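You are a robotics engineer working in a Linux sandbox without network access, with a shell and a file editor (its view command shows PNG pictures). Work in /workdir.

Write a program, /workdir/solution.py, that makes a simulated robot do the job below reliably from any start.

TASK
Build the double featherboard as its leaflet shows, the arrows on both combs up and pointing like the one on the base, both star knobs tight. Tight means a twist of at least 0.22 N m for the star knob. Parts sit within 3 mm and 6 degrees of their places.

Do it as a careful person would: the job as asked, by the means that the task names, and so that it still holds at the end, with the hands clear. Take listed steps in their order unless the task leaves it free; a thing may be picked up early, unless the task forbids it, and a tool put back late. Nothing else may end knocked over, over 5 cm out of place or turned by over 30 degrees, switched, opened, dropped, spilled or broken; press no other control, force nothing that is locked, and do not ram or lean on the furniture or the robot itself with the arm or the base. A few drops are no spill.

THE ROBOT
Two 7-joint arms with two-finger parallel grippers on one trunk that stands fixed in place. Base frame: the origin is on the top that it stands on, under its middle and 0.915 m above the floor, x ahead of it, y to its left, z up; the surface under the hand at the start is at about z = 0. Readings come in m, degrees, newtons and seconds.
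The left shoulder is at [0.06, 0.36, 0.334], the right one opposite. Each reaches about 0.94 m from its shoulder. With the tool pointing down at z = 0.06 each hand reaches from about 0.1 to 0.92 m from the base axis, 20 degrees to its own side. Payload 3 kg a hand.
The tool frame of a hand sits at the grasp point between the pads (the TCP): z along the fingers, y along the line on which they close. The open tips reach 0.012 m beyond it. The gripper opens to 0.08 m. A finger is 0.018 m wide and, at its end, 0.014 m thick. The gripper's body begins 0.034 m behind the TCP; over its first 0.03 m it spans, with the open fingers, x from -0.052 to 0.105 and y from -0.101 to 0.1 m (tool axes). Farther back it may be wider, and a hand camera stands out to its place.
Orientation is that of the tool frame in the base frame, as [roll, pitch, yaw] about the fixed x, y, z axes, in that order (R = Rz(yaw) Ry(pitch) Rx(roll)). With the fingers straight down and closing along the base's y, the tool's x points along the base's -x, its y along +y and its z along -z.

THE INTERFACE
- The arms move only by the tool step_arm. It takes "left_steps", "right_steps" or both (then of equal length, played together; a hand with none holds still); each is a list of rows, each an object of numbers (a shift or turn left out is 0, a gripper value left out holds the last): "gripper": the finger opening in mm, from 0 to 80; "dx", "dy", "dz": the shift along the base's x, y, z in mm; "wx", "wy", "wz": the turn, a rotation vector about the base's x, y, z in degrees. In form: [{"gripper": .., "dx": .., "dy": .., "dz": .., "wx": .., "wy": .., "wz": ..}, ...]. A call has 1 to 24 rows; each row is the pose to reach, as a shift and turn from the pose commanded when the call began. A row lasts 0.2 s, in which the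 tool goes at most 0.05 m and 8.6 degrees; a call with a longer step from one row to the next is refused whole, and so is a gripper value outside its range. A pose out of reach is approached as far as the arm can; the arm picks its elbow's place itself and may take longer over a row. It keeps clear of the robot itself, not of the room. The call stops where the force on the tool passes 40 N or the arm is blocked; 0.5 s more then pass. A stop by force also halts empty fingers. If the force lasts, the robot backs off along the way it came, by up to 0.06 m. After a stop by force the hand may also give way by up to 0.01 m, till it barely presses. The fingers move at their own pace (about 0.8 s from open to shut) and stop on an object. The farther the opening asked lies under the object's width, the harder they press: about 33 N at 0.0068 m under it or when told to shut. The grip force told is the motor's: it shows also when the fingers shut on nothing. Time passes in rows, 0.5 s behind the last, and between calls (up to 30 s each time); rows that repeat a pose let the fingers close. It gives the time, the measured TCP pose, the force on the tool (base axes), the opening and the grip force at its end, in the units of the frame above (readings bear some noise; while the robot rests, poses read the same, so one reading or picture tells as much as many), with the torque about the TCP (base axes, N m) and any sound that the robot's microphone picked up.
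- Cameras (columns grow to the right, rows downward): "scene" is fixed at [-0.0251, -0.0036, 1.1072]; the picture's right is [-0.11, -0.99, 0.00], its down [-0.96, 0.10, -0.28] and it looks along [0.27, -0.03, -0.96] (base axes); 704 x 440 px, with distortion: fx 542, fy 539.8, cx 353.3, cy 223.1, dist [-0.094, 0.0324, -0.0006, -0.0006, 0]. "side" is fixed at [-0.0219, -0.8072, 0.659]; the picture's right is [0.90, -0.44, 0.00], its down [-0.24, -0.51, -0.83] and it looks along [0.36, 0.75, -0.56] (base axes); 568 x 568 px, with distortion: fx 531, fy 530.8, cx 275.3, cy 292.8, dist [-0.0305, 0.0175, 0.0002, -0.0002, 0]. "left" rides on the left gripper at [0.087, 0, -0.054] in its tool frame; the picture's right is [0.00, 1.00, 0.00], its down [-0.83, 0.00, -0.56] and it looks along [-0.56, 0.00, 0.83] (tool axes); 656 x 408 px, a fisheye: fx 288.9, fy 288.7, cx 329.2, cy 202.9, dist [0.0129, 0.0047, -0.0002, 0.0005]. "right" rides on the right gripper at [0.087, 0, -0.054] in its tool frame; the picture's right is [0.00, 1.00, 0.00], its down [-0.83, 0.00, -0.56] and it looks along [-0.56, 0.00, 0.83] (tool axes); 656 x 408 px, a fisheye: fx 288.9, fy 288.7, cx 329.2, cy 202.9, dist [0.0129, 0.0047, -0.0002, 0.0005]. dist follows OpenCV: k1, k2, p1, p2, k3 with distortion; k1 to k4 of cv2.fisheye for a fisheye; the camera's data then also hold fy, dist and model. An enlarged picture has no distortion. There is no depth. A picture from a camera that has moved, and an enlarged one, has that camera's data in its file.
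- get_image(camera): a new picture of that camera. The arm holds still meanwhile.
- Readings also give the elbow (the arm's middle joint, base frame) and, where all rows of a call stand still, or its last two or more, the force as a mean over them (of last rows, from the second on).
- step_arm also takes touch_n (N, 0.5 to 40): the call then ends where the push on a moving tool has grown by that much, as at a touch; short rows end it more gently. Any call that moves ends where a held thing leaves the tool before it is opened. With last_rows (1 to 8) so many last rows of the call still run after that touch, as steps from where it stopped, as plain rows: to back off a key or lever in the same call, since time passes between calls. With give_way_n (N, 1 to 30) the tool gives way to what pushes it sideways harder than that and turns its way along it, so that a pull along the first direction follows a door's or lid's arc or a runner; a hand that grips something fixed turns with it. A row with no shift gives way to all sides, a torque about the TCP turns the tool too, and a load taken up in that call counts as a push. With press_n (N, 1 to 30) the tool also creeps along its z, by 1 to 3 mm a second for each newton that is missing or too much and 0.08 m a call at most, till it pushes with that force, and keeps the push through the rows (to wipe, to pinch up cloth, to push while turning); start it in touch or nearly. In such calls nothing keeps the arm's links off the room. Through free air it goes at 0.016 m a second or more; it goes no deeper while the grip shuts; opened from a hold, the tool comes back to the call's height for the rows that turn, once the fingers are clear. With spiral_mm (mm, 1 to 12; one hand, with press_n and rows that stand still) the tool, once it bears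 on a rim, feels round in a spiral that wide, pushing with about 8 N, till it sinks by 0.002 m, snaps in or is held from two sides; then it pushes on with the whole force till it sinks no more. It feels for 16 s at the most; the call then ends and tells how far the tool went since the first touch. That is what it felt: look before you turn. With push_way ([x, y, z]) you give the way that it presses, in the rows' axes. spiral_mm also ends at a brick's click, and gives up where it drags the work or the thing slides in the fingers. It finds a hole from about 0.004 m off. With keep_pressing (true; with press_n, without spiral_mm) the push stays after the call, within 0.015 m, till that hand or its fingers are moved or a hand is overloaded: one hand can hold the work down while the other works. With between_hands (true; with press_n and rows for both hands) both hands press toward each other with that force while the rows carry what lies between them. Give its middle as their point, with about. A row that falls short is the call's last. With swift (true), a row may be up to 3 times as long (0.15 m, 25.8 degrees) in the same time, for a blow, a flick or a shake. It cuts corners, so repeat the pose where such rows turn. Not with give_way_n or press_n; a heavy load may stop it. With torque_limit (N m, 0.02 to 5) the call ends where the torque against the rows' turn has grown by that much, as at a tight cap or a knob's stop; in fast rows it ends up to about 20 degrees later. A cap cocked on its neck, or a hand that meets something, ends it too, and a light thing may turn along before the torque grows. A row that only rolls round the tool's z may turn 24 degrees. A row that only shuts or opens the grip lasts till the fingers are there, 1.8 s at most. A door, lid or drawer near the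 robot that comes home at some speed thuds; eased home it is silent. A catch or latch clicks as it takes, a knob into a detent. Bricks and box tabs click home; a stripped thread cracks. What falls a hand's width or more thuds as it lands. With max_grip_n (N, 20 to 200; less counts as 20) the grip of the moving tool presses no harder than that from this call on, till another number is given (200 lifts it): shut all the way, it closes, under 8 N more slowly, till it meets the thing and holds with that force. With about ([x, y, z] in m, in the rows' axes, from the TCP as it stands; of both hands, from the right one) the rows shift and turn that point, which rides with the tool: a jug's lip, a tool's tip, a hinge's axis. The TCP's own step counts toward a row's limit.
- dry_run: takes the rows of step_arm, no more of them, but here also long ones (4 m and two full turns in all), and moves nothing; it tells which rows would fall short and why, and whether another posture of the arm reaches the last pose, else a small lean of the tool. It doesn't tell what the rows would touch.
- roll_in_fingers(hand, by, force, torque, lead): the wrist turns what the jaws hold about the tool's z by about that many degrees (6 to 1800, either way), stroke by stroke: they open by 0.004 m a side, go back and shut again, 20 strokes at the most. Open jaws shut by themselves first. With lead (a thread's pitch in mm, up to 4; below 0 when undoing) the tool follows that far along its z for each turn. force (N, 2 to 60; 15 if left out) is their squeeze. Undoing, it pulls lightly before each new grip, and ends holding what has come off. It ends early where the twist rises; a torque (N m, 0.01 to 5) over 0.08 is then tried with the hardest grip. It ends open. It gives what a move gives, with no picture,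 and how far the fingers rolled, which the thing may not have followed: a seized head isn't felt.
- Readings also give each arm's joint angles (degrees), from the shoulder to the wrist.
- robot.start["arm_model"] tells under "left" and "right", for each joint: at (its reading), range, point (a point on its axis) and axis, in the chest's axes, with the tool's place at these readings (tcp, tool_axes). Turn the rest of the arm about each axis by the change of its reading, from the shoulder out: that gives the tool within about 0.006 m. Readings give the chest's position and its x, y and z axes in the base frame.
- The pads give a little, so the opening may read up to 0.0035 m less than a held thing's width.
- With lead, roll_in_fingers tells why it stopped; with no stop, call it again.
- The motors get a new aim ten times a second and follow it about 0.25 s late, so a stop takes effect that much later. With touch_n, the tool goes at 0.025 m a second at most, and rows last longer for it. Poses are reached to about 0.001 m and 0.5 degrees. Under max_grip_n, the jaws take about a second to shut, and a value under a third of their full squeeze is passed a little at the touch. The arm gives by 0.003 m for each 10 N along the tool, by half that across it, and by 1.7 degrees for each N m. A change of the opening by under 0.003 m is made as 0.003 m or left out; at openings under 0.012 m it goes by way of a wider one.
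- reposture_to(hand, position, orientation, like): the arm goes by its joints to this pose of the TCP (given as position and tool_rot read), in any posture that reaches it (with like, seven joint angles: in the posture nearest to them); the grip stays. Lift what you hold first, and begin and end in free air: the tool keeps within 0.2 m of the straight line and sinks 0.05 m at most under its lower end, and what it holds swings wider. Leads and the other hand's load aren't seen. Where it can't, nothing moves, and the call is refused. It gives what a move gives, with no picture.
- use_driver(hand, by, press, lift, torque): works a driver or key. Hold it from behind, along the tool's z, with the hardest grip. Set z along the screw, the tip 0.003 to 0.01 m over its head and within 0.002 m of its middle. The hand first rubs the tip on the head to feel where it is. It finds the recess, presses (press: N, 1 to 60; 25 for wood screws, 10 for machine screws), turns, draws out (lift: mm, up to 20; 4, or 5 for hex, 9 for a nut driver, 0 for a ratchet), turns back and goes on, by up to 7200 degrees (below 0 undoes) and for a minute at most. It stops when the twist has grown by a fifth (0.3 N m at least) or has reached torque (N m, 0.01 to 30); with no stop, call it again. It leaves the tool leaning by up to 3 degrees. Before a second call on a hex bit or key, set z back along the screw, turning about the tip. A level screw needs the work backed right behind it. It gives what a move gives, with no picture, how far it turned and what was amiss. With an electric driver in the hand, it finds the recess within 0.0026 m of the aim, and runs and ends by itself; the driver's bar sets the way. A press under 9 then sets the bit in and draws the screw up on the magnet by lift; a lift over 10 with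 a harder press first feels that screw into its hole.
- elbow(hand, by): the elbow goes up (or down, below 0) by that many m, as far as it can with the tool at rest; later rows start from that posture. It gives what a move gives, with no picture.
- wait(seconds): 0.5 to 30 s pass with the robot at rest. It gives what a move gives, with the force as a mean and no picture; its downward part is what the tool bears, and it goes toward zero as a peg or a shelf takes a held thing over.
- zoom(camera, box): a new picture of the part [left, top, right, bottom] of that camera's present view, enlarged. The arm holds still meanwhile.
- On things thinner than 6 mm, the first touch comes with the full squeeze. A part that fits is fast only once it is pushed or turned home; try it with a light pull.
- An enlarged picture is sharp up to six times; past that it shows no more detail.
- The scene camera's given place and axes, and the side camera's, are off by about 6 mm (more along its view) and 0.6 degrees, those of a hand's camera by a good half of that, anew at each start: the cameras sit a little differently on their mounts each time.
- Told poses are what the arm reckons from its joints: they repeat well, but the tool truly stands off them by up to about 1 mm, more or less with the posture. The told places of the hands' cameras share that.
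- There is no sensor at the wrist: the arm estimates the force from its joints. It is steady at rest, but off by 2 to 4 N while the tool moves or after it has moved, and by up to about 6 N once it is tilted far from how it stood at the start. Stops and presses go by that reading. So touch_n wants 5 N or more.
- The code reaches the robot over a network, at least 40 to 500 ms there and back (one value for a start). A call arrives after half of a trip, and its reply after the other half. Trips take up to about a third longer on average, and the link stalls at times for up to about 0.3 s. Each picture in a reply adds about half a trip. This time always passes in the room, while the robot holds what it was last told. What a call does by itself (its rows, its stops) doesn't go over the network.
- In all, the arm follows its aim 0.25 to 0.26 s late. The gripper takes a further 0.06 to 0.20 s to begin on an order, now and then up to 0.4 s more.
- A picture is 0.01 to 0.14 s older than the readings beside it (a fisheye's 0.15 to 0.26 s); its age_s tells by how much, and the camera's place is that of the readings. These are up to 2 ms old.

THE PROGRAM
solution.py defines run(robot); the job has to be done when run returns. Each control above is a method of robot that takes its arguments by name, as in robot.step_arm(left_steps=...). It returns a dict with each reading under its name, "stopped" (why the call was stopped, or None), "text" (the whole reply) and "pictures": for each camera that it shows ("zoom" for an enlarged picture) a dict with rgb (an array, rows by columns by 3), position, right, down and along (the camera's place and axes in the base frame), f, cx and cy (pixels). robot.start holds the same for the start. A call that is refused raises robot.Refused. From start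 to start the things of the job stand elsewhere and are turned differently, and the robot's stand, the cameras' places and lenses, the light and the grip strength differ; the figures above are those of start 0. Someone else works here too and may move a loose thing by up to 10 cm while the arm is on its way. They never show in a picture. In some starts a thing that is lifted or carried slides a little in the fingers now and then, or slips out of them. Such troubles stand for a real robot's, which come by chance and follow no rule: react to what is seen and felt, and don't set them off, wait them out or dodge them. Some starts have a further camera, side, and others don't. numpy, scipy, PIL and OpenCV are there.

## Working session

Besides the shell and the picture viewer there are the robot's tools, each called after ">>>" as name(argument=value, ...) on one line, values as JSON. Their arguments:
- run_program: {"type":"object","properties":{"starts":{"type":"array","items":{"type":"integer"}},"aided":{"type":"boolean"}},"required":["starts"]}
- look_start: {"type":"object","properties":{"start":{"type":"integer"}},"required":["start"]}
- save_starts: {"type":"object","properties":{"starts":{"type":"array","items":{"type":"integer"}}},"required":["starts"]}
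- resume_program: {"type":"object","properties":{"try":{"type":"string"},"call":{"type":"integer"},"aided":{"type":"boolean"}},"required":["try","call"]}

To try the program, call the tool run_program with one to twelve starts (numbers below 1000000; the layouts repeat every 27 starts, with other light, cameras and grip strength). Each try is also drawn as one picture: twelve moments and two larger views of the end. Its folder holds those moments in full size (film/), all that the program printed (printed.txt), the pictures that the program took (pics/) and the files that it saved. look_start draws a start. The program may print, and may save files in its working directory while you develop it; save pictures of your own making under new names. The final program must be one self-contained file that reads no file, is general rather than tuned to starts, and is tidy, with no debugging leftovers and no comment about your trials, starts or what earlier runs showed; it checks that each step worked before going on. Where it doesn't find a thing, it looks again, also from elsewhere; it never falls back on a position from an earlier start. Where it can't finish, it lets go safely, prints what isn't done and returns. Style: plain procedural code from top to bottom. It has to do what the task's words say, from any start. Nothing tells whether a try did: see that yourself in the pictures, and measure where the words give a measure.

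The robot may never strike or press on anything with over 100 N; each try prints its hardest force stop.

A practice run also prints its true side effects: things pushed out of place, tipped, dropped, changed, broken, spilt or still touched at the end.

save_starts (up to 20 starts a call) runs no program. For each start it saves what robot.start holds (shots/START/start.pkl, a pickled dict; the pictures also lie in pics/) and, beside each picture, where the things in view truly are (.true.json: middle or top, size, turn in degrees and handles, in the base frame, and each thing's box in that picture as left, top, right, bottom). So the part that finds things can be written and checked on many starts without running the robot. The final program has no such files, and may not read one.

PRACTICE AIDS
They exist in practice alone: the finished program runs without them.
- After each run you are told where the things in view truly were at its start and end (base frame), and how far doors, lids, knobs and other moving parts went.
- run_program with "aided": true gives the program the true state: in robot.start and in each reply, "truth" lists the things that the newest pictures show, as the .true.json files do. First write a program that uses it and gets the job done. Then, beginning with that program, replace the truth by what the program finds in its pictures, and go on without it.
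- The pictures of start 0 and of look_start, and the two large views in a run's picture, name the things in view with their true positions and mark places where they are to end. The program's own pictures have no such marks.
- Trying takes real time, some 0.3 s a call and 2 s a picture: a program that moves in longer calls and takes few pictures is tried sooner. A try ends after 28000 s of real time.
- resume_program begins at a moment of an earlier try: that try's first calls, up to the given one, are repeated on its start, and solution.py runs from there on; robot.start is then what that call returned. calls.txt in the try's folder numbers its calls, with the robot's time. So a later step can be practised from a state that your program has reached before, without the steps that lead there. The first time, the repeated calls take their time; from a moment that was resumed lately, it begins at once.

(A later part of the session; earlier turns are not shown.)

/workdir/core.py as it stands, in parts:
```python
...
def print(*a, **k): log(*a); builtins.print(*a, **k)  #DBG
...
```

View /workdir/runs/052_start239/film.png

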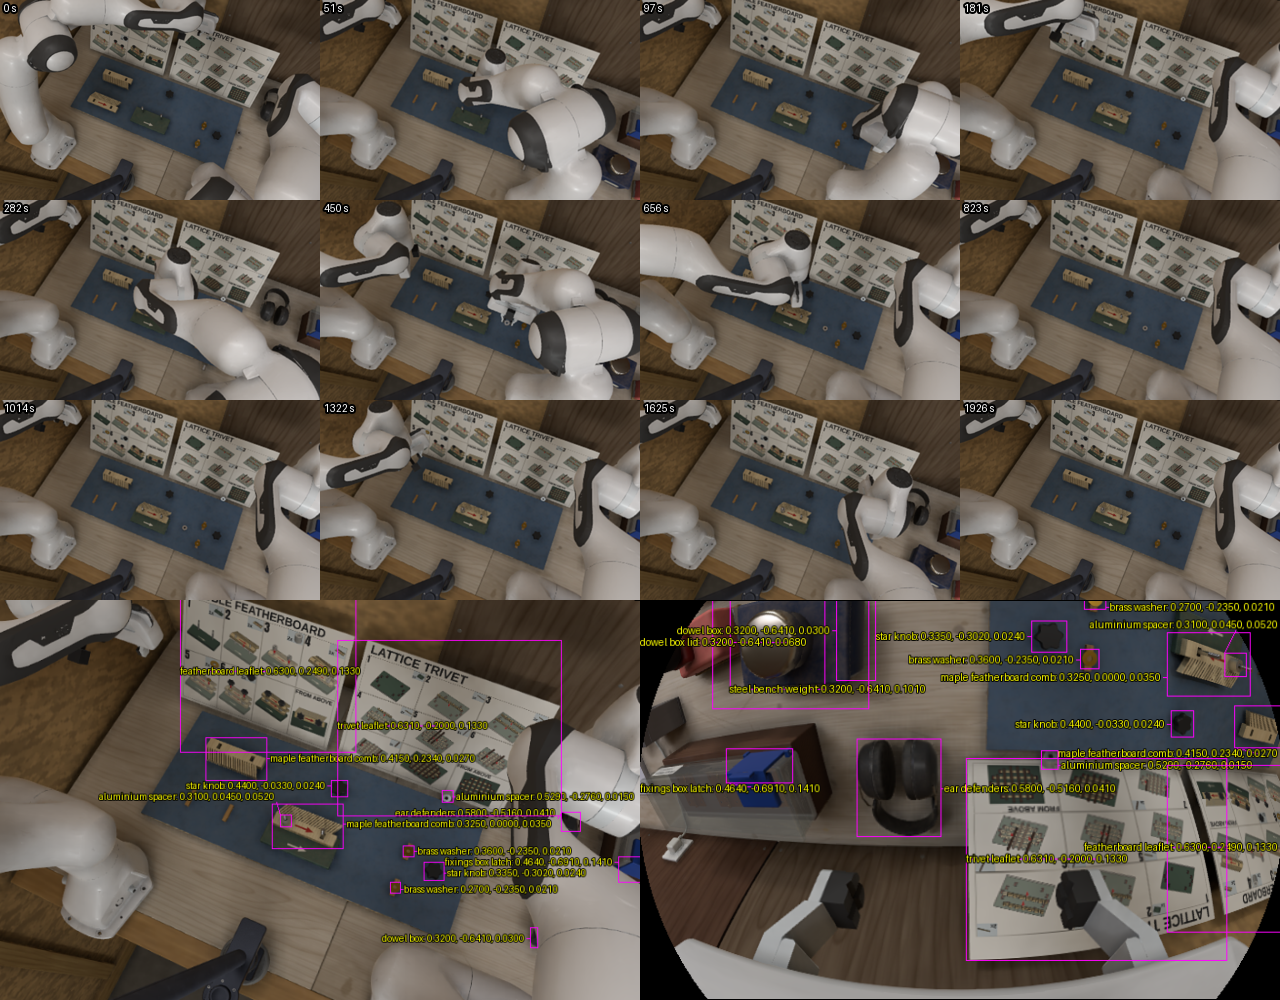

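```bash
cd /workdir; cat src/a_head.py src/f_look.py src/g_find.py
```

```text
"""Builds the double featherboard: comb, two spacers, comb, two washers, two star knobs."""
import itertools
from types import SimpleNamespace as Record

import cv2
import numpy as np
from scipy import ndimage
from scipy.spatial.transform import Rotation

HANDS = ("left", "right")
UP = np.array([0.0, 0.0, 1.0])

# What the program knows at the moment: the robot, its last reply and the things it has seen.
now = Record()


class Trouble(Exception):
    """A step did not go as planned."""


class Refusal(Trouble):
    """The robot did not take a call."""


class NoRoom(Trouble):
    """No hand can get its fingers round a part."""


class DeadEnd(Exception):
    """The job cannot be finished."""


def best_of(options):
    """Of tuples that begin with a merit, the one with the highest."""
    return max(options, key=lambda option: option[0])


def best_first(options):
    return sorted(options, key=lambda option: -option[0])


def cheapest_first(options):
    return sorted(options, key=lambda option: option[0])


def cheapest(plans):
    return min(plans, key=lambda plan: plan.cost, default=None)


# ---------------------------------------------------------------- geometry

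def turn(axis, degrees):
    return Rotation.from_rotvec(unit(axis) * np.radians(degrees)).as_matrix()


def unit(v):
    v = np.asarray(v, float)
    return v / np.maximum(np.linalg.norm(v, axis=-1, keepdims=True), 1e-12)


def pose(position=(0, 0, 0), axes=np.eye(3)):
    T = np.eye(4)
    T[:3, :3], T[:3, 3] = axes, position
    return T


def inverse(T):
    return pose(-T[:3, :3].T @ T[:3, 3], T[:3, :3].T)


def apply(T, points):
    return np.asarray(points, float) @ T[:3, :3].T + T[:3, 3]


def shifted(T, by):
    return pose(T[:3, 3] + by, T[:3, :3])


def nudge(step):
    """The pose for a small step: three shifts, then a rotation vector in radians."""
    return pose(step[:3], Rotation.from_rotvec(step[3:]).as_matrix())


def apart(a, b):
    return np.linalg.norm(a - b)


def angle(a, b):
    return np.degrees(np.arccos(np.clip(unit(a) @ unit(b), -1, 1)))


def heading(v):
    return np.degrees(np.arctan2(v[1], v[0]))


def turn_between(a, b):
    """By how many degrees two poses are turned against each other."""
    return np.degrees(Rotation.from_matrix(a[:3, :3] @ b[:3, :3].T).magnitude())


def is_close(a, b):
    return apart(a[:3, 3], b[:3, 3]) < 0.03 and turn_between(a, b) < 32


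def swing(a, b):
    """The shortest turn that takes direction a to b."""
    return turn(np.cross(a, b) + [1e-9, 0, 0], angle(a, b))


def upright(axes):
    return swing(axes[:, 2], UP) @ axes


def tool_axes(yaw, lean=0.0):
    """Fingers down. At yaw 0 the camera is on the robot's side; a lean above 0 lowers it."""
    return turn(UP, yaw) @ np.diag([-1.0, 1.0, -1.0]) @ turn([0, 1, 0], -lean)


def block(centre, size, axes=np.eye(3)):
    return pose(centre, axes), np.asarray(size, float) / 2


def distance_to_blocks(points, blocks):
    """For each point, its distance to the nearest block (below 0 inside one)."""
    least = np.full(points.shape[:-1], 9.0)
    for T, half in blocks:
        d = np.abs((points - T[:3, 3]) @ T[:3, :3]) - half
        outside = np.sqrt((np.maximum(d, 0) ** 2).sum(-1))
        least = np.minimum(least, outside + np.minimum(d.max(-1), 0))
    return least



# ---------------------------------------------------------------- taking pictures

def hand_hiders(hand):
    """Blocks for the fingers and the gripper's body, which hide things from the cameras."""
    half, T = 500 * opening(hand), tool(hand)
    pieces = [mm_block(-30, 24, -104, 104, -100, -34)]
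    for side in (-1, 1):
        for y0, y1, z0, z1 in ((-1, 15.5, -8, 13), (5, 23, -17, -6), (12, 29, -36, -15)):
            pieces.append(mm_block(-11, 11, *sorted((side * (half + y0), side * (half + y1))), z0, z1))
    return [(T @ place, size) for place, size in pieces]


def label(picture, camera):
    return dict(picture, camera=camera, hiders=[piece for hand in HANDS for piece in hand_hiders(hand)])


def photo(camera):
    settle()
    return label(now.robot.get_image(camera=camera)["pictures"][camera], camera)


def eye(camera):
    """The camera's pose at this moment."""
    first = now.first[camera]
    return tool(camera) @ now.seat[camera] @ now.mount[camera] if camera in HANDS else camera_pose(first)


def close_up(camera, centre, reach):
    """An enlarged picture of what lies within reach of centre."""
    settle()
    lens, target = now.first[camera], apply(inverse(eye(camera)), centre)
    across = unit(np.cross([0, 1, 0], target))
    ring = circle(reach, 12)
    uv = through_lens(lens, target + ring[:, :1] * across + ring[:, 1:] * unit(np.cross(target, across)))
    height, width = lens["rgb"].shape[:2]
    low, high = np.maximum(uv.min(0) - 4, 0), np.minimum(uv.max(0) + 4, [width, height])
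    if (high - low).min() < 12 or (high - low).max() > 400:
        return photo(camera)
    return label(now.robot.zoom(camera=camera, box=[int(v) for v in (*low, *high)])["pictures"]["zoom"], camera)


def view_of(camera, centre, reach):
    """A view of what lies within reach of centre, about as fine as the camera's enlarged picture."""
    distance = np.linalg.norm(centre - eye(camera)[:3, 3])
    return make_view(close_up(camera, centre, reach), centre, reach, max(reach / 280, distance / 800))


def calibrate(hand, picture):
    """Finds how a hand's camera sits on its mount from where it sees the open fingers. Tells whether it found them."""
    T, C = tool(hand), camera_pose(picture)
    view = make_view(dict(picture, hiders=[]), T[:3, 3], 0.08, 0.0003)
    axes = view.T[:3, :3]
    matches = [slide_match(view, "pads", shifted(T, depth * axes[:, 2]), 0.012, normal=axes[:, 2])
               for depth in np.linspace(-0.018, 0.018, 25)]
    seen = refine(view, "pads", best_of(matches)[1], [5, 5, 5, 0.3, 0.3, 0.3], axes, (4, 3, 2, 2))
    if support(view, "pads", seen) < 0.6:
        return False
    now.mount[hand] = now.mount[hand] @ inverse(C) @ T @ inverse(seen) @ C
    return True


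# ---------------------------------------------------------------- finding things

LARGE, SMALL, RINGS = ("comb", "base"), ("washer", "knob", "spacer"), ("washer", "spacer")
COUNT = {"base": 1, "comb": 2, "spacer": 2, "washer": 2, "knob": 2}

# How well a picture has to bear out a part's edges for the part to be taken as seen, and to leave no doubt.
FAIR = {"base": 0.2, "comb": 0.4, "spacer": 0.33, "washer": 0.4, "knob": 0.27}
SURE = 0.55


def add_thing(kind, T, merit):
    now.things.append(Record(kind=kind, T=T, merit=merit))
    return now.things[-1]


def forget(thing):
    now.things = [kept for kept in now.things if kept is not thing]


def doubts(kind, T):
    """How often a part that was taken to lie there could not be picked up."""
    return sum(apart(middle_of(kind, T), spot) < 0.012 for spot in now.misses)


def lying(kind):
    """The things of a kind that lie on the bench, the surest first."""
    things = [thing for thing in now.things if thing.kind == kind]
    return sorted(things, key=lambda thing: doubts(kind, thing.T) - thing.merit - 0.3 * thing.T[2, 2])


def missing(kind):
    parts = [*now.things, *now.fitted.values(), *filter(None, now.held.values())]
    return COUNT[kind] - sum(part.kind == kind for part in parts)


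def find_board(pictures):
    """The kit board's pose: the rectangle of its size that covers most blue and least wood."""
    grain = 0.004
    xs, ys = np.arange(-0.1, 0.8, grain), np.arange(-0.8, 0.8, grain)
    grid = np.stack(np.broadcast_arrays(xs[:, None], ys[None], BOARD_TOP), -1)
    votes = np.zeros(grid.shape[:2], np.float32)
    for picture in pictures:
        uv = pixels(picture, grid)
        colour = sample(cv2.GaussianBlur(picture["rgb"].astype(np.float32), (0, 0), 1), uv) + 4
        shown = in_picture(picture, uv) & (colour.sum(-1) > 70)
        if shown.sum() > 500:
            blueness = np.log(colour[..., 2] / colour[..., 0])
            wood, bluest = np.percentile(blueness[shown], [35, 97])
            blueness = (blueness - wood) / max(bluest - wood, 0.4)
            votes += shown * (1.0 * (blueness > 0.65) - 0.3 * (blueness < 0.2))
    options = []
    for yaw in range(-20, 21, 2):
        stencil = np.zeros((221, 221), np.float32)
        corners = (rectangle(-1, 1, -1, 1) * BOARD_SIZE[:2] / 2 / grain) @ turn(UP, yaw)[:2, :2].T + 110
        cv2.fillConvexPoly(stencil, corners[:, ::-1].round().astype(np.int32), 1)
        _, best, _, (column, row) = cv2.minMaxLoc(cv2.filter2D(votes, -1, stencil, borderType=cv2.BORDER_CONSTANT))
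        options.append((best, pose([xs[row], ys[column], 0], turn(UP, yaw))))
    best, T = best_of(options)
    return T if best > 0.25 * BOARD_SIZE[:2].prod() / grain ** 2 else None


def measure_board(overview):
    """Fits the kit board's outline to the rim of the blue in a view. Returns the board's colour there."""
    colour = np.median(overview.image[silhouette(overview, "board", now.board, -0.02) & overview.valid], 0) + 4
    red, _, blue = np.moveaxis(np.log((overview.image + 4) / colour), -1, 0)
    is_blue = cv2.GaussianBlur(100 * (blue - red > -0.22).astype(np.float32), (0, 0), 1)
    rim = Record(**dict(vars(overview), image=np.dstack([is_blue] * 3), noise=1.0))
    now.board = refine(rim, "board", now.board, [20, 20, 0.1, 0.05, 0.05, 2], searches=(16, 12, 8, 6, 4, 3, 2))
    return colour


def lying_ways(kind):
    """The ways in which a part may lie, as axes: the common ones, and all with those propped on an edge.

    The table gives the tilt, the step in which it is turned round, and the spin about its own axis.
    """
    common, propped = {
        "base": ([(0, 4, 0)], []),
        "comb": ([(0, 4, 0), (180, 4, 0)], [(tilt, 4, 0) for tilt in (-90, -20, 20, 90, 160, 200)]),
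        "spacer": ([(0, 360, 0), (90, 15, 0)], [(30, 30, 0), (60, 30, 0)]),
        "washer": ([(0, 360, 0)], [(25, 45, 0)]),
        "knob": ([(tilt, 360, spin) for tilt in (0, 180) for spin in (0, 15, 30, 45)]
                 + [(47, 15, 0), (52, 15, 30), (90, 15, 30)],
                 [(tilt, 30, spin) for tilt in (25, 70, 115, 155) for spin in (0, 30)])}[kind]
    return [[turn(UP, yaw) @ turn([0, 1, 0], tilt) @ turn(UP, spin)
             for tilt, step, spin in ways for yaw in range(0, 360, step)] for ways in (common, common + propped)]


WAYS = {kind: lying_ways(kind) for kind in LARGE + SMALL}


def lay(kind, axes, spot=(0, 0, 0)):
    """The pose of a part that lies with these axes over a spot, its lowest point at the height of that."""
    form = SHAPES[kind]
    middle = axes @ form.middle
    return pose(spot - np.r_[middle[:2], (form.edges[:, :3] @ axes[2]).min()], axes)


def surfaces(spot, way, reach, things):
    """What is met on coming down that way through a spot or within reach of it, as frames with z off the surface."""
    points = spot + np.c_[np.vstack([[0, 0], circle(reach, 8)]), np.zeros(9)]
    heights, frames = np.full(len(points), -9.0), [None] * len(points)
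    for T, half in bearers(things):
        k = np.abs(T[2, :3]).argmax()
        normal = T[:3, k] * np.sign(T[2, k])
        face = T[:3, 3] + half[k] * normal
        hits = points + ((face - points) @ normal)[:, None] * way / (way @ normal)
        for i in np.flatnonzero((distance_to_blocks(hits, [(T, half)]) < 0.001) & (hits[:, 2] > heights)):
            heights[i], frames[i] = hits[i, 2], pose(hits[0], swing(UP, normal))
    return list({round(frame[2, 3], 3): frame for frame in frames if frame is not None}.values())


def silhouette(view, kind, T, grow):
    """The pixels that a part covers, with a margin of that many metres."""
    points, mask = SHAPES[kind].edges[:, :3], np.zeros(view.valid.shape, np.uint8)
    uv = np.clip(view_pixels(view, apply(T, points)), -9999, 9999).round().astype(np.int32)
    studs = [np.hypot(points[:, 0], points[:, 1] - y) < 0.005 for y in (-STUD_Y, STUD_Y)]
    for piece in [points[:, 2] < PLATE + 0.001, *studs] if kind == "base" else [slice(None)]:
        outline = cv2.convexHull(uv[piece])
        cv2.fillConvexPoly(mask, outline, 1)
        cv2.polylines(mask, [outline], True, int(grow > 0), max(1, int(2 * abs(grow) / view.grain)))
    return mask > 0


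def blank_out(view, things):
    """Takes these things, the room and the robot out of what is searched in a view."""
    across = np.linspace(0, 2 * view.half, 80)
    points = on_plane(view, np.stack(np.meshgrid(across, across), -1).reshape(-1, 2), BOARD_TOP * UP)
    columns = [block(SHOULDER[hand] * [1, 1, 0.5], [0.13, 0.13, 0.36]) for hand in HANDS]
    hidden = behind_blocks(points, view.T[:3, 3], room_blocks() + columns + view.picture["hiders"], 0.002)
    view.free &= ~cv2.resize(hidden.reshape(80, 80).astype(np.uint8), view.valid.shape).astype(bool)
    for thing in things:
        view.free &= ~silhouette(view, thing.kind, thing.T, 0.003)
    view.soft = view.soft * view.free[..., None]


def shows_arrow(view, T, others):
    """Whether the base's white arrow stands out from its plate just where it should, as far as it is in sight."""
    rim, inward = apply(T, BASE_ARROW[:, :3]), 0.0014 * np.cross(UP, BASE_ARROW[:, 3:6]) @ T[:3, :3].T
    shown = in_view(view, view_pixels(view, rim)) & uncovered(view, rim, "base", T, others + riders("base", T))
    inside, outside = sample(view.image, view_pixels(view, np.array([rim + inward, rim - inward])))[:, shown, 0]
    return shown.sum() > 8 and np.mean(inside > 1.3 * outside) > 0.6


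def has_its_colour(view, kind, T, others):
    """The base has its arrow. Beside the board, a washer is yellow, a knob dark grey, a spacer light with shades."""
    if kind == "base":
        return shows_arrow(view, T, others)
    inside = silhouette(view, kind, T, -0.002) & view.valid
    if kind == "comb" or not inside.any():
        return inside.any()
    red, green, blue = np.log((view.image[inside] + 4) / now.board_colour[view.picture["camera"]]).T
    is_yellow, is_green = np.median(red - blue) > 0.9, np.median(green - (red + blue) / 2) > 0.06
    dark, middling, light = np.percentile(green, [3, 50, 97])
    return {"washer": is_yellow, "knob": not is_yellow and not is_green and middling < 0.15,
            "spacer": not is_yellow and light > 0.15 and light - dark > 0.22}[kind]


def is_at_rest(kind, T, others):
    """Whether a part at that pose touches what is under it, without reaching into it."""
    points = apply(T, SHAPES[kind].edges[::3, :3])
    return kind in LARGE or abs(distance_to_blocks(points, bearers(others)).min()) < 0.0045


def busy_spots(view):
    """Pixels round which edges run in all directions, as on a small thing; the busiest first."""
    width, strength = 0.01 / view.grain, np.linalg.norm(view.soft, axis=-1)
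    busy = (cv2.GaussianBlur(strength ** 2, (0, 0), width)
            - np.linalg.norm(cv2.GaussianBlur(view.soft * strength[..., None], (0, 0), width), axis=-1))
    rows, columns = np.nonzero((busy == ndimage.maximum_filter(busy, int(3 * width))) & (busy > 0.02) & view.free)
    return np.c_[columns, rows][np.argsort(-busy[rows, columns])]


def spots_on_combs(view):
    """Pixels all over the combs, whose feathers keep a small thing on top from standing out."""
    grid = list(itertools.product((0, 0.028), np.linspace(-0.06, 0.06, 5), [COMB]))
    uv = view_pixels(view, np.reshape([apply(thing.T, grid) for thing in known() if thing.kind == "comb"], (-1, 3)))
    return uv[in_view(view, uv)].astype(int)


def best_fit(view, kind, guesses, within, slack, others, count, by_colour, unmoved=()):
    """Slides the guesses over the view; fits the best few and the unmoved ones. Returns the best support and pose."""
    matches = best_first(slide_match(view, kind, T, within, others) for T in guesses)
    matches = list(itertools.islice((T for _, T in matches if is_at_rest(kind, T, others)), count)) or guesses[:1]
    fits = [refine(view, kind, T, slack, others=others) for T in [*matches, *unmoved]]
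    likely = [is_at_rest(kind, T, others) and (not by_colour or has_its_colour(view, kind, T, others)) for T in fits]
    return best_of((support(view, kind, T, others) * is_likely, T) for T, is_likely in zip(fits, likely))


def identify(view, kind, uv, within, others, ways, earlier=()):
    """The best support and pose for a small part near that pixel that lies in one of these ways, or as earlier."""
    spot, guesses = on_plane(view, uv, 0.02 * UP), list(earlier)
    for ground, axes in itertools.product(surfaces(spot, unit(view.T[:3, 3] - spot), 0.018, others), ways):
        T = ground @ lay(kind, axes)
        guesses.append(shifted(T, on_plane(view, uv, middle_of(kind, T), ground[:3, 2]) - middle_of(kind, T)))
    return best_fit(view, kind, guesses, within, [8, 8, 1.5, 6, 6, 12], others, 4, by_colour=not earlier)


def is_taken(spot):
    """Whether a small part that is known, or a stud, fills that spot."""
    studs = [apply(base.T, [0, y, 0]) for base in lying("base") for y in (-STUD_Y, STUD_Y)]
    return (any(apart(spot[:2], stud[:2]) < 0.012 for stud in studs)
            or any(apart(spot, middle_of(thing.kind, thing.T)) < 0.012 for thing in known() if thing.kind in SMALL))


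def find_small(view, centre, reach, thorough, on_top=False):
    """Notes the small parts in a view that are not yet known: those beside the large parts, or also on top of them."""
    blank_out(view, [thing for thing in known() if thing.kind in SMALL or not on_top])
    kinds = [kind for kind in SMALL if not on_top or missing(kind) > 0]
    for uv in [*busy_spots(view), *(spots_on_combs(view) if on_top else ())]:
        if np.abs(on_plane(view, uv, centre) - centre)[:2].max() > reach or not view.free[uv[1], uv[0]]:
            continue
        near = view.image[max(uv[1] - 40, 0):uv[1] + 40, max(uv[0] - 40, 0):uv[0] + 40, 1]
        has_dark = np.percentile(near, 8) < now.board_colour[view.picture["camera"]][1]
        fits = [(*identify(view, kind, uv, 0.025, known(), WAYS[kind][thorough]), kind)
                for kind in kinds if kind != "knob" or has_dark]
        merit, T, kind = max(fits, key=lambda fit: fit[0] - FAIR[fit[2]], default=(0, None, "knob"))
        if T is not None and merit > FAIR[kind] + 0.12 * min(doubts(kind, T), 2) and not is_taken(middle_of(kind, T)):
            share_in_sight = visible_edges(view, kind, T, known())[3]
            blank_out(view, [add_thing(kind, T, merit * share_in_sight)])
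    for kind in kinds:
        while missing(kind) < 0:
            forget(lying(kind)[-1])


def fit_large(view, kind, T, others, within=0.015):
    """The best support and pose for a comb or the base that lies about as at T."""
    heights, yaws, slack = (0, -0.008, 0.008), (0, -3, 3), [8, 8, 8, 10, 10, 5]
    if kind == "base":
        T = pose(np.r_[T[:2, 3], BOARD_TOP], upright(T[:3, :3]))
        heights, yaws, slack = (0,), (0, -1.5, 1.5, -3, 3, -5, 5), [8, 8, 0.7, 0.2, 0.2, 5]
    for within in (within, 0.006):
        start = middle_of(kind, T)
        spins = [pose(start) @ pose(axes=turn(UP, yaw)) @ pose(-start) @ T for yaw in yaws]
        guesses = [shifted(spun, dz * UP) for spun in spins for dz in heights]
        merit, T = best_fit(view, kind, guesses, within, slack, others, 2, by_colour=True, unmoved=[T])
        if apart(middle_of(kind, T), start) < 0.0015:
            break
    return merit, T


def confirm_large(camera, kind, T):
    """Notes a comb or the base if an enlarged picture shows it about at T. Tells whether it does."""
    merit, T = fit_large(view_of(camera, middle_of(kind, T), 0.125), kind, T, known())
    if merit > FAIR[kind]:
        add_thing(kind, T, merit)
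    return merit > FAIR[kind]


def find_large(overview, kind, guesses, within):
    """Notes the combs or the base, as far as they are missing, by sliding these guesses over a view."""
    top_comb = [part for part in now.fitted.values() if kind == "base" and part.kind == "comb"][-1:]
    for _ in range(missing(kind) + 2):
        if missing(kind) <= 0:
            break
        blank_out(overview, known())
        match, T = best_of(slide_match(overview, kind, T, within, landmarks=top_comb) for T in guesses)
        if match < 0.22:
            break
        if not confirm_large(overview.picture["camera"], kind, T):
            blank_out(overview, [Record(kind=kind, T=T)])


def find_comb_on_base(hand, B):
    """Notes a comb that has come down on the base, which stands about at B. It may lean on it at any angle."""
    view = view_of(hand, apply(B, [0, 0, 0.03]), 0.15)
    overview = make_view(view.picture, apply(B, [0, 0, 0.03]), 0.24, 0.0015, level=True)
    base = Record(kind="base", T=B)
    for thing in [base] + riders("base", B):
        for uv in visible_edges(overview, thing.kind, thing.T, riders("base", B) * (thing is base))[1]:
            cv2.circle(overview.soft, uv.round().astype(int).tolist(), 1, 0, -1)
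    matches = []
    for tilt, z in itertools.product(range(0, 360, 18), (0.003, 0.025)):
        guesses = [B @ lay("comb", turn(UP, yaw + half) @ turn([0, 1, 0], tilt), (0, 0, z))
                   for yaw in range(-12, 13, 4) for half in (0, 180)]
        matches.append(best_of(slide_match(overview, "comb", T, 0.09) for T in guesses))
    others = [thing for thing in known() if thing.kind != "base" and thing.T[2, 3] < 0.03]
    fits = [fit_large(view, "comb", T, others) for _, T in best_first(matches)[:6]]
    taken = [middle_of("comb", thing.T) for thing in known() + riders("base", B) if thing.kind == "comb"]
    fresh = [fit for fit in fits if all(apart(middle_of("comb", fit[1]), spot) > 0.012 for spot in taken)]
    merit, T = best_of([(0, None)] + fresh)
    dbg('comb on base', [(round(m, 2), (1000 * middle_of('comb', F)).round().astype(int).tolist(), round(angle(F[:3, 2], UP))) for m, F in fits])  #DBG
    if merit > FAIR["comb"]:
        add_thing("comb", T, merit)


def scan(hand, centre, reach, thorough=False):
    """Looks afresh at what lies within reach of centre, from where the hand's camera is."""
    overview = make_view(photo(hand), centre, reach + 0.1, reach / 110, level=True)
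    if hand not in now.board_colour:
        now.board_colour[hand] = measure_board(overview)
    earlier = [one for one in now.things if np.abs(middle_of(one.kind, one.T) - centre)[:2].max() < reach - 0.02]
    for thing in earlier:
        forget(thing)
    for thing in earlier:
        if thing.kind in LARGE:
            confirm_large(hand, thing.kind, thing.T)
    for kind, z in (("comb", BOARD_TOP + 0.004), ("base", BOARD_TOP)):
        find_large(overview, kind, [lay(kind, axes, (*centre[:2], z)) for axes in WAYS[kind][thorough]], reach)
    for dx, dy in rectangle(-0.5, 0.5, -0.5, 0.5) * reach:
        tile = centre + [dx, dy, 0]
        picture = close_up(hand, tile, reach / 2 + 0.035)
        find_small(make_view(picture, tile, reach / 2 + 0.04, 0.0005, level=True), tile, reach / 2 + 0.005, thorough)
    dbg('scan', hand, centre, [(t.kind, (1000 * middle_of(t.kind, t.T)).round().astype(int).tolist(), round(angle(t.T[:3, 2], UP)), round(float(t.merit), 2)) for t in now.things])  #DBG


def plan_overlooking(hands, target, distance, yaw, slant):
    """The hand and posture that best have a camera that far from the target, turned and slanted about so. Or None."""
    sight = turn([0, 1, 0], -19) @ UP
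    plans, blocks = [], obstacles()
    for extra in (0, 35, -35, 70, -70, 110, -110, 180):
        for hand, lean in itertools.product(hands, (0, 14, -14)):
            axes = tool_axes(yaw + extra, slant + lean - 19)
            T = pose(target - axes @ (now.seat[hand][:3, 3] + distance * sight), axes)
            has_room = tool_clearance([T], hand_balls(WIDEST), blocks)[0] > 0.03
            found = has_room and best_posture(hand, [T], blocks, joints(hand))
            if found:
                plans.append(Record(cost=found[0] + 6 * abs(lean) + abs(extra), hand=hand, posture=found[1]))
        if plans and cheapest(plans).cost < 150 + abs(extra):
            break
    return cheapest(plans)


def overlook(hands, target, distance, yaw=0, slant=0):
    """Brings the camera of one of these hands above the target, at that distance if it can. Returns the hand."""
    for farther, lower_by in itertools.product((0, 0.06, 0.12, -0.06, 0.2), (0, 20, -25)):
        plan = plan_overlooking(hands, target, distance + farther, yaw, slant + lower_by)
        if plan:
            park(other(plan.hand), np.linspace(joints(plan.hand), plan.posture, 12))
            follow_way(plan.hand, plan.posture)
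            set_grip(plan.hand, WIDEST)
            return plan.hand
    raise Trouble(f"no camera can be brought above {target.round(2)}")
```

```bash
cd /workdir; python3 -c "
from PIL import Image
im=Image.open('runs/052_start239/film/11_1926s.png'); print(im.size)
w,h=im.size
im.crop((int(w*0.6),int(h*0.35),int(w*0.85),int(h*0.65))).resize((1000,750),Image.LANCZOS).save('viz/a.png')
"; head -c 3000 runs/052_start239/calls.txt; grep -c . runs/052_start239/calls.txt
```

```text
(640, 400)
1 1.9 s reposture_to
2 4.1 s reposture_to
3 5.3 s wait
4 5.5 s get_image
5 6.9 s zoom
6 8.6 s zoom
7 9.8 s zoom
8 10.3 s zoom
9 10.8 s zoom
10 12.7 s zoom
11 14.3 s zoom
12 17.3 s reposture_to
13 18.9 s reposture_to
14 20.1 s wait
15 20.3 s get_image
16 20.6 s zoom
17 23.0 s zoom
18 25.4 s zoom
19 27.7 s zoom
20 32.1 s reposture_to
21 33.7 s reposture_to
22 35.0 s wait
23 35.2 s zoom
24 37.9 s step_arm
25 38.8 s step_arm
26 40.1 s step_arm
27 41.3 s wait
28 44.0 s step_arm
29 45.8 s step_arm
30 46.9 s step_arm
31 48.6 s step_arm
32 50.6 s reposture_to
33 51.8 s wait
34 52.0 s zoom
35 52.7 s get_image
36 53.9 s step_arm
37 55.6 s step_arm
38 56.8 s wait
39 57.9 s step_arm
40 59.1 s wait
41 61.8 s step_arm
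42 65.3 s step_arm
43 67.7 s step_arm
44 68.9 s wait
45 69.1 s get_image
46 69.7 s get_image
47 70.8 s step_arm
48 71.9 s step_arm
49 73.8 s step_arm
50 74.9 s wait
51 75.2 s get_image
52 75.8 s get_image
53 77.2 s step_arm
54 79.3 s step_arm
55 80.5 s wait
56 80.7 s zoom
57 81.2 s zoom
58 86.5 s reposture_to
59 87.7 s wait
60 87.9 s zoom
61 90.8 s step_arm
62 91.8 s step_arm
63 93.1 s step_arm
64 94.3 s wait
65 97.0 s step_arm
66 98.3 s step_arm
67 99.6 s step_arm
68 101.1 s step_arm
69 102.4 s step_arm
70 105.5 s reposture_to
71 106.8 s step_arm
72 108.0 s wait
73 108.2 s get_image
74 108.5 s zoom
75 110.5 s zoom
76 111.3 s zoom
77 112.1 s zoom
78 121.6 s reposture_to
79 122.8 s wait
80 123.0 s zoom
81 126.6 s reposture_to
82 129.0 s reposture_to
83 131.4 s reposture_to
84 133.0 s reposture_to
85 134.2 s wait
86 134.4 s zoom
87 137.6 s step_arm
88 138.5 s step_arm
89 139.8 s step_arm
90 141.0 s wait
91 143.7 s step_arm
92 145.1 s step_arm
93 146.2 s step_arm
94 147.9 s step_arm
95 150.0 s reposture_to
96 151.7 s reposture_to
97 153.1 s step_arm
98 155.1 s reposture_to
99 157.0 s reposture_to
100 158.5 s step_arm
101 159.7 s wait
102 159.9 s get_image
103 160.3 s zoom
104 162.0 s zoom
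105 163.8 s zoom
106 165.0 s zoom
107 169.5 s reposture_to
108 171.2 s reposture_to
109 172.4 s wait
110 172.6 s get_image
111 172.9 s zoom
112 173.4 s zoom
113 173.9 s zoom
114 176.0 s zoom
115 178.5 s zoom
116 180.9 s zoom
117 186.6 s zoom
118 193.1 s reposture_to
119 194.7 s reposture_to
120 195.9 s wait
121 196.1 s get_image
122 196.4 s zoom
123 198.2 s zoom
124 201.3 s zoom
125 203.3 s zoom
126 207.5 s reposture_to
127 208.7 s wait
128 208.9 s get_image
129 209.2 s zoom
130 209.8 s zoom
131 211.2 s zoom
132 212.1 s zoom
133 215.8 s zoom
134 218.2 s reposture_to
135 220.3 s reposture_to
136 222.4 s reposture_to
137 223.6 s wait
138 223.8 s zoom
139 226.7 s reposture_to
140 227.8 s wait
141 228.1 s zoom
142 228.7 s zoom
143 229.1 s zoom
144 229.6 s zoom
145 240.1 s reposture_to
146 241.4 s reposture_to
147 242.6 s wait
148 242.8 s get_image
149 243.2 s zoom
150 243.8 s zoom
151 244.5 s zoom
152 246.3 s zoom
153 250.4 s reposture_to
154 251.8 s reposture_to
155 253.0 s wait
156 253.2 s get_image
157 253.5 s zoom
158 258.2 s zoom
159 260.7 s zoom
160 262.7 s zoom
1015
```

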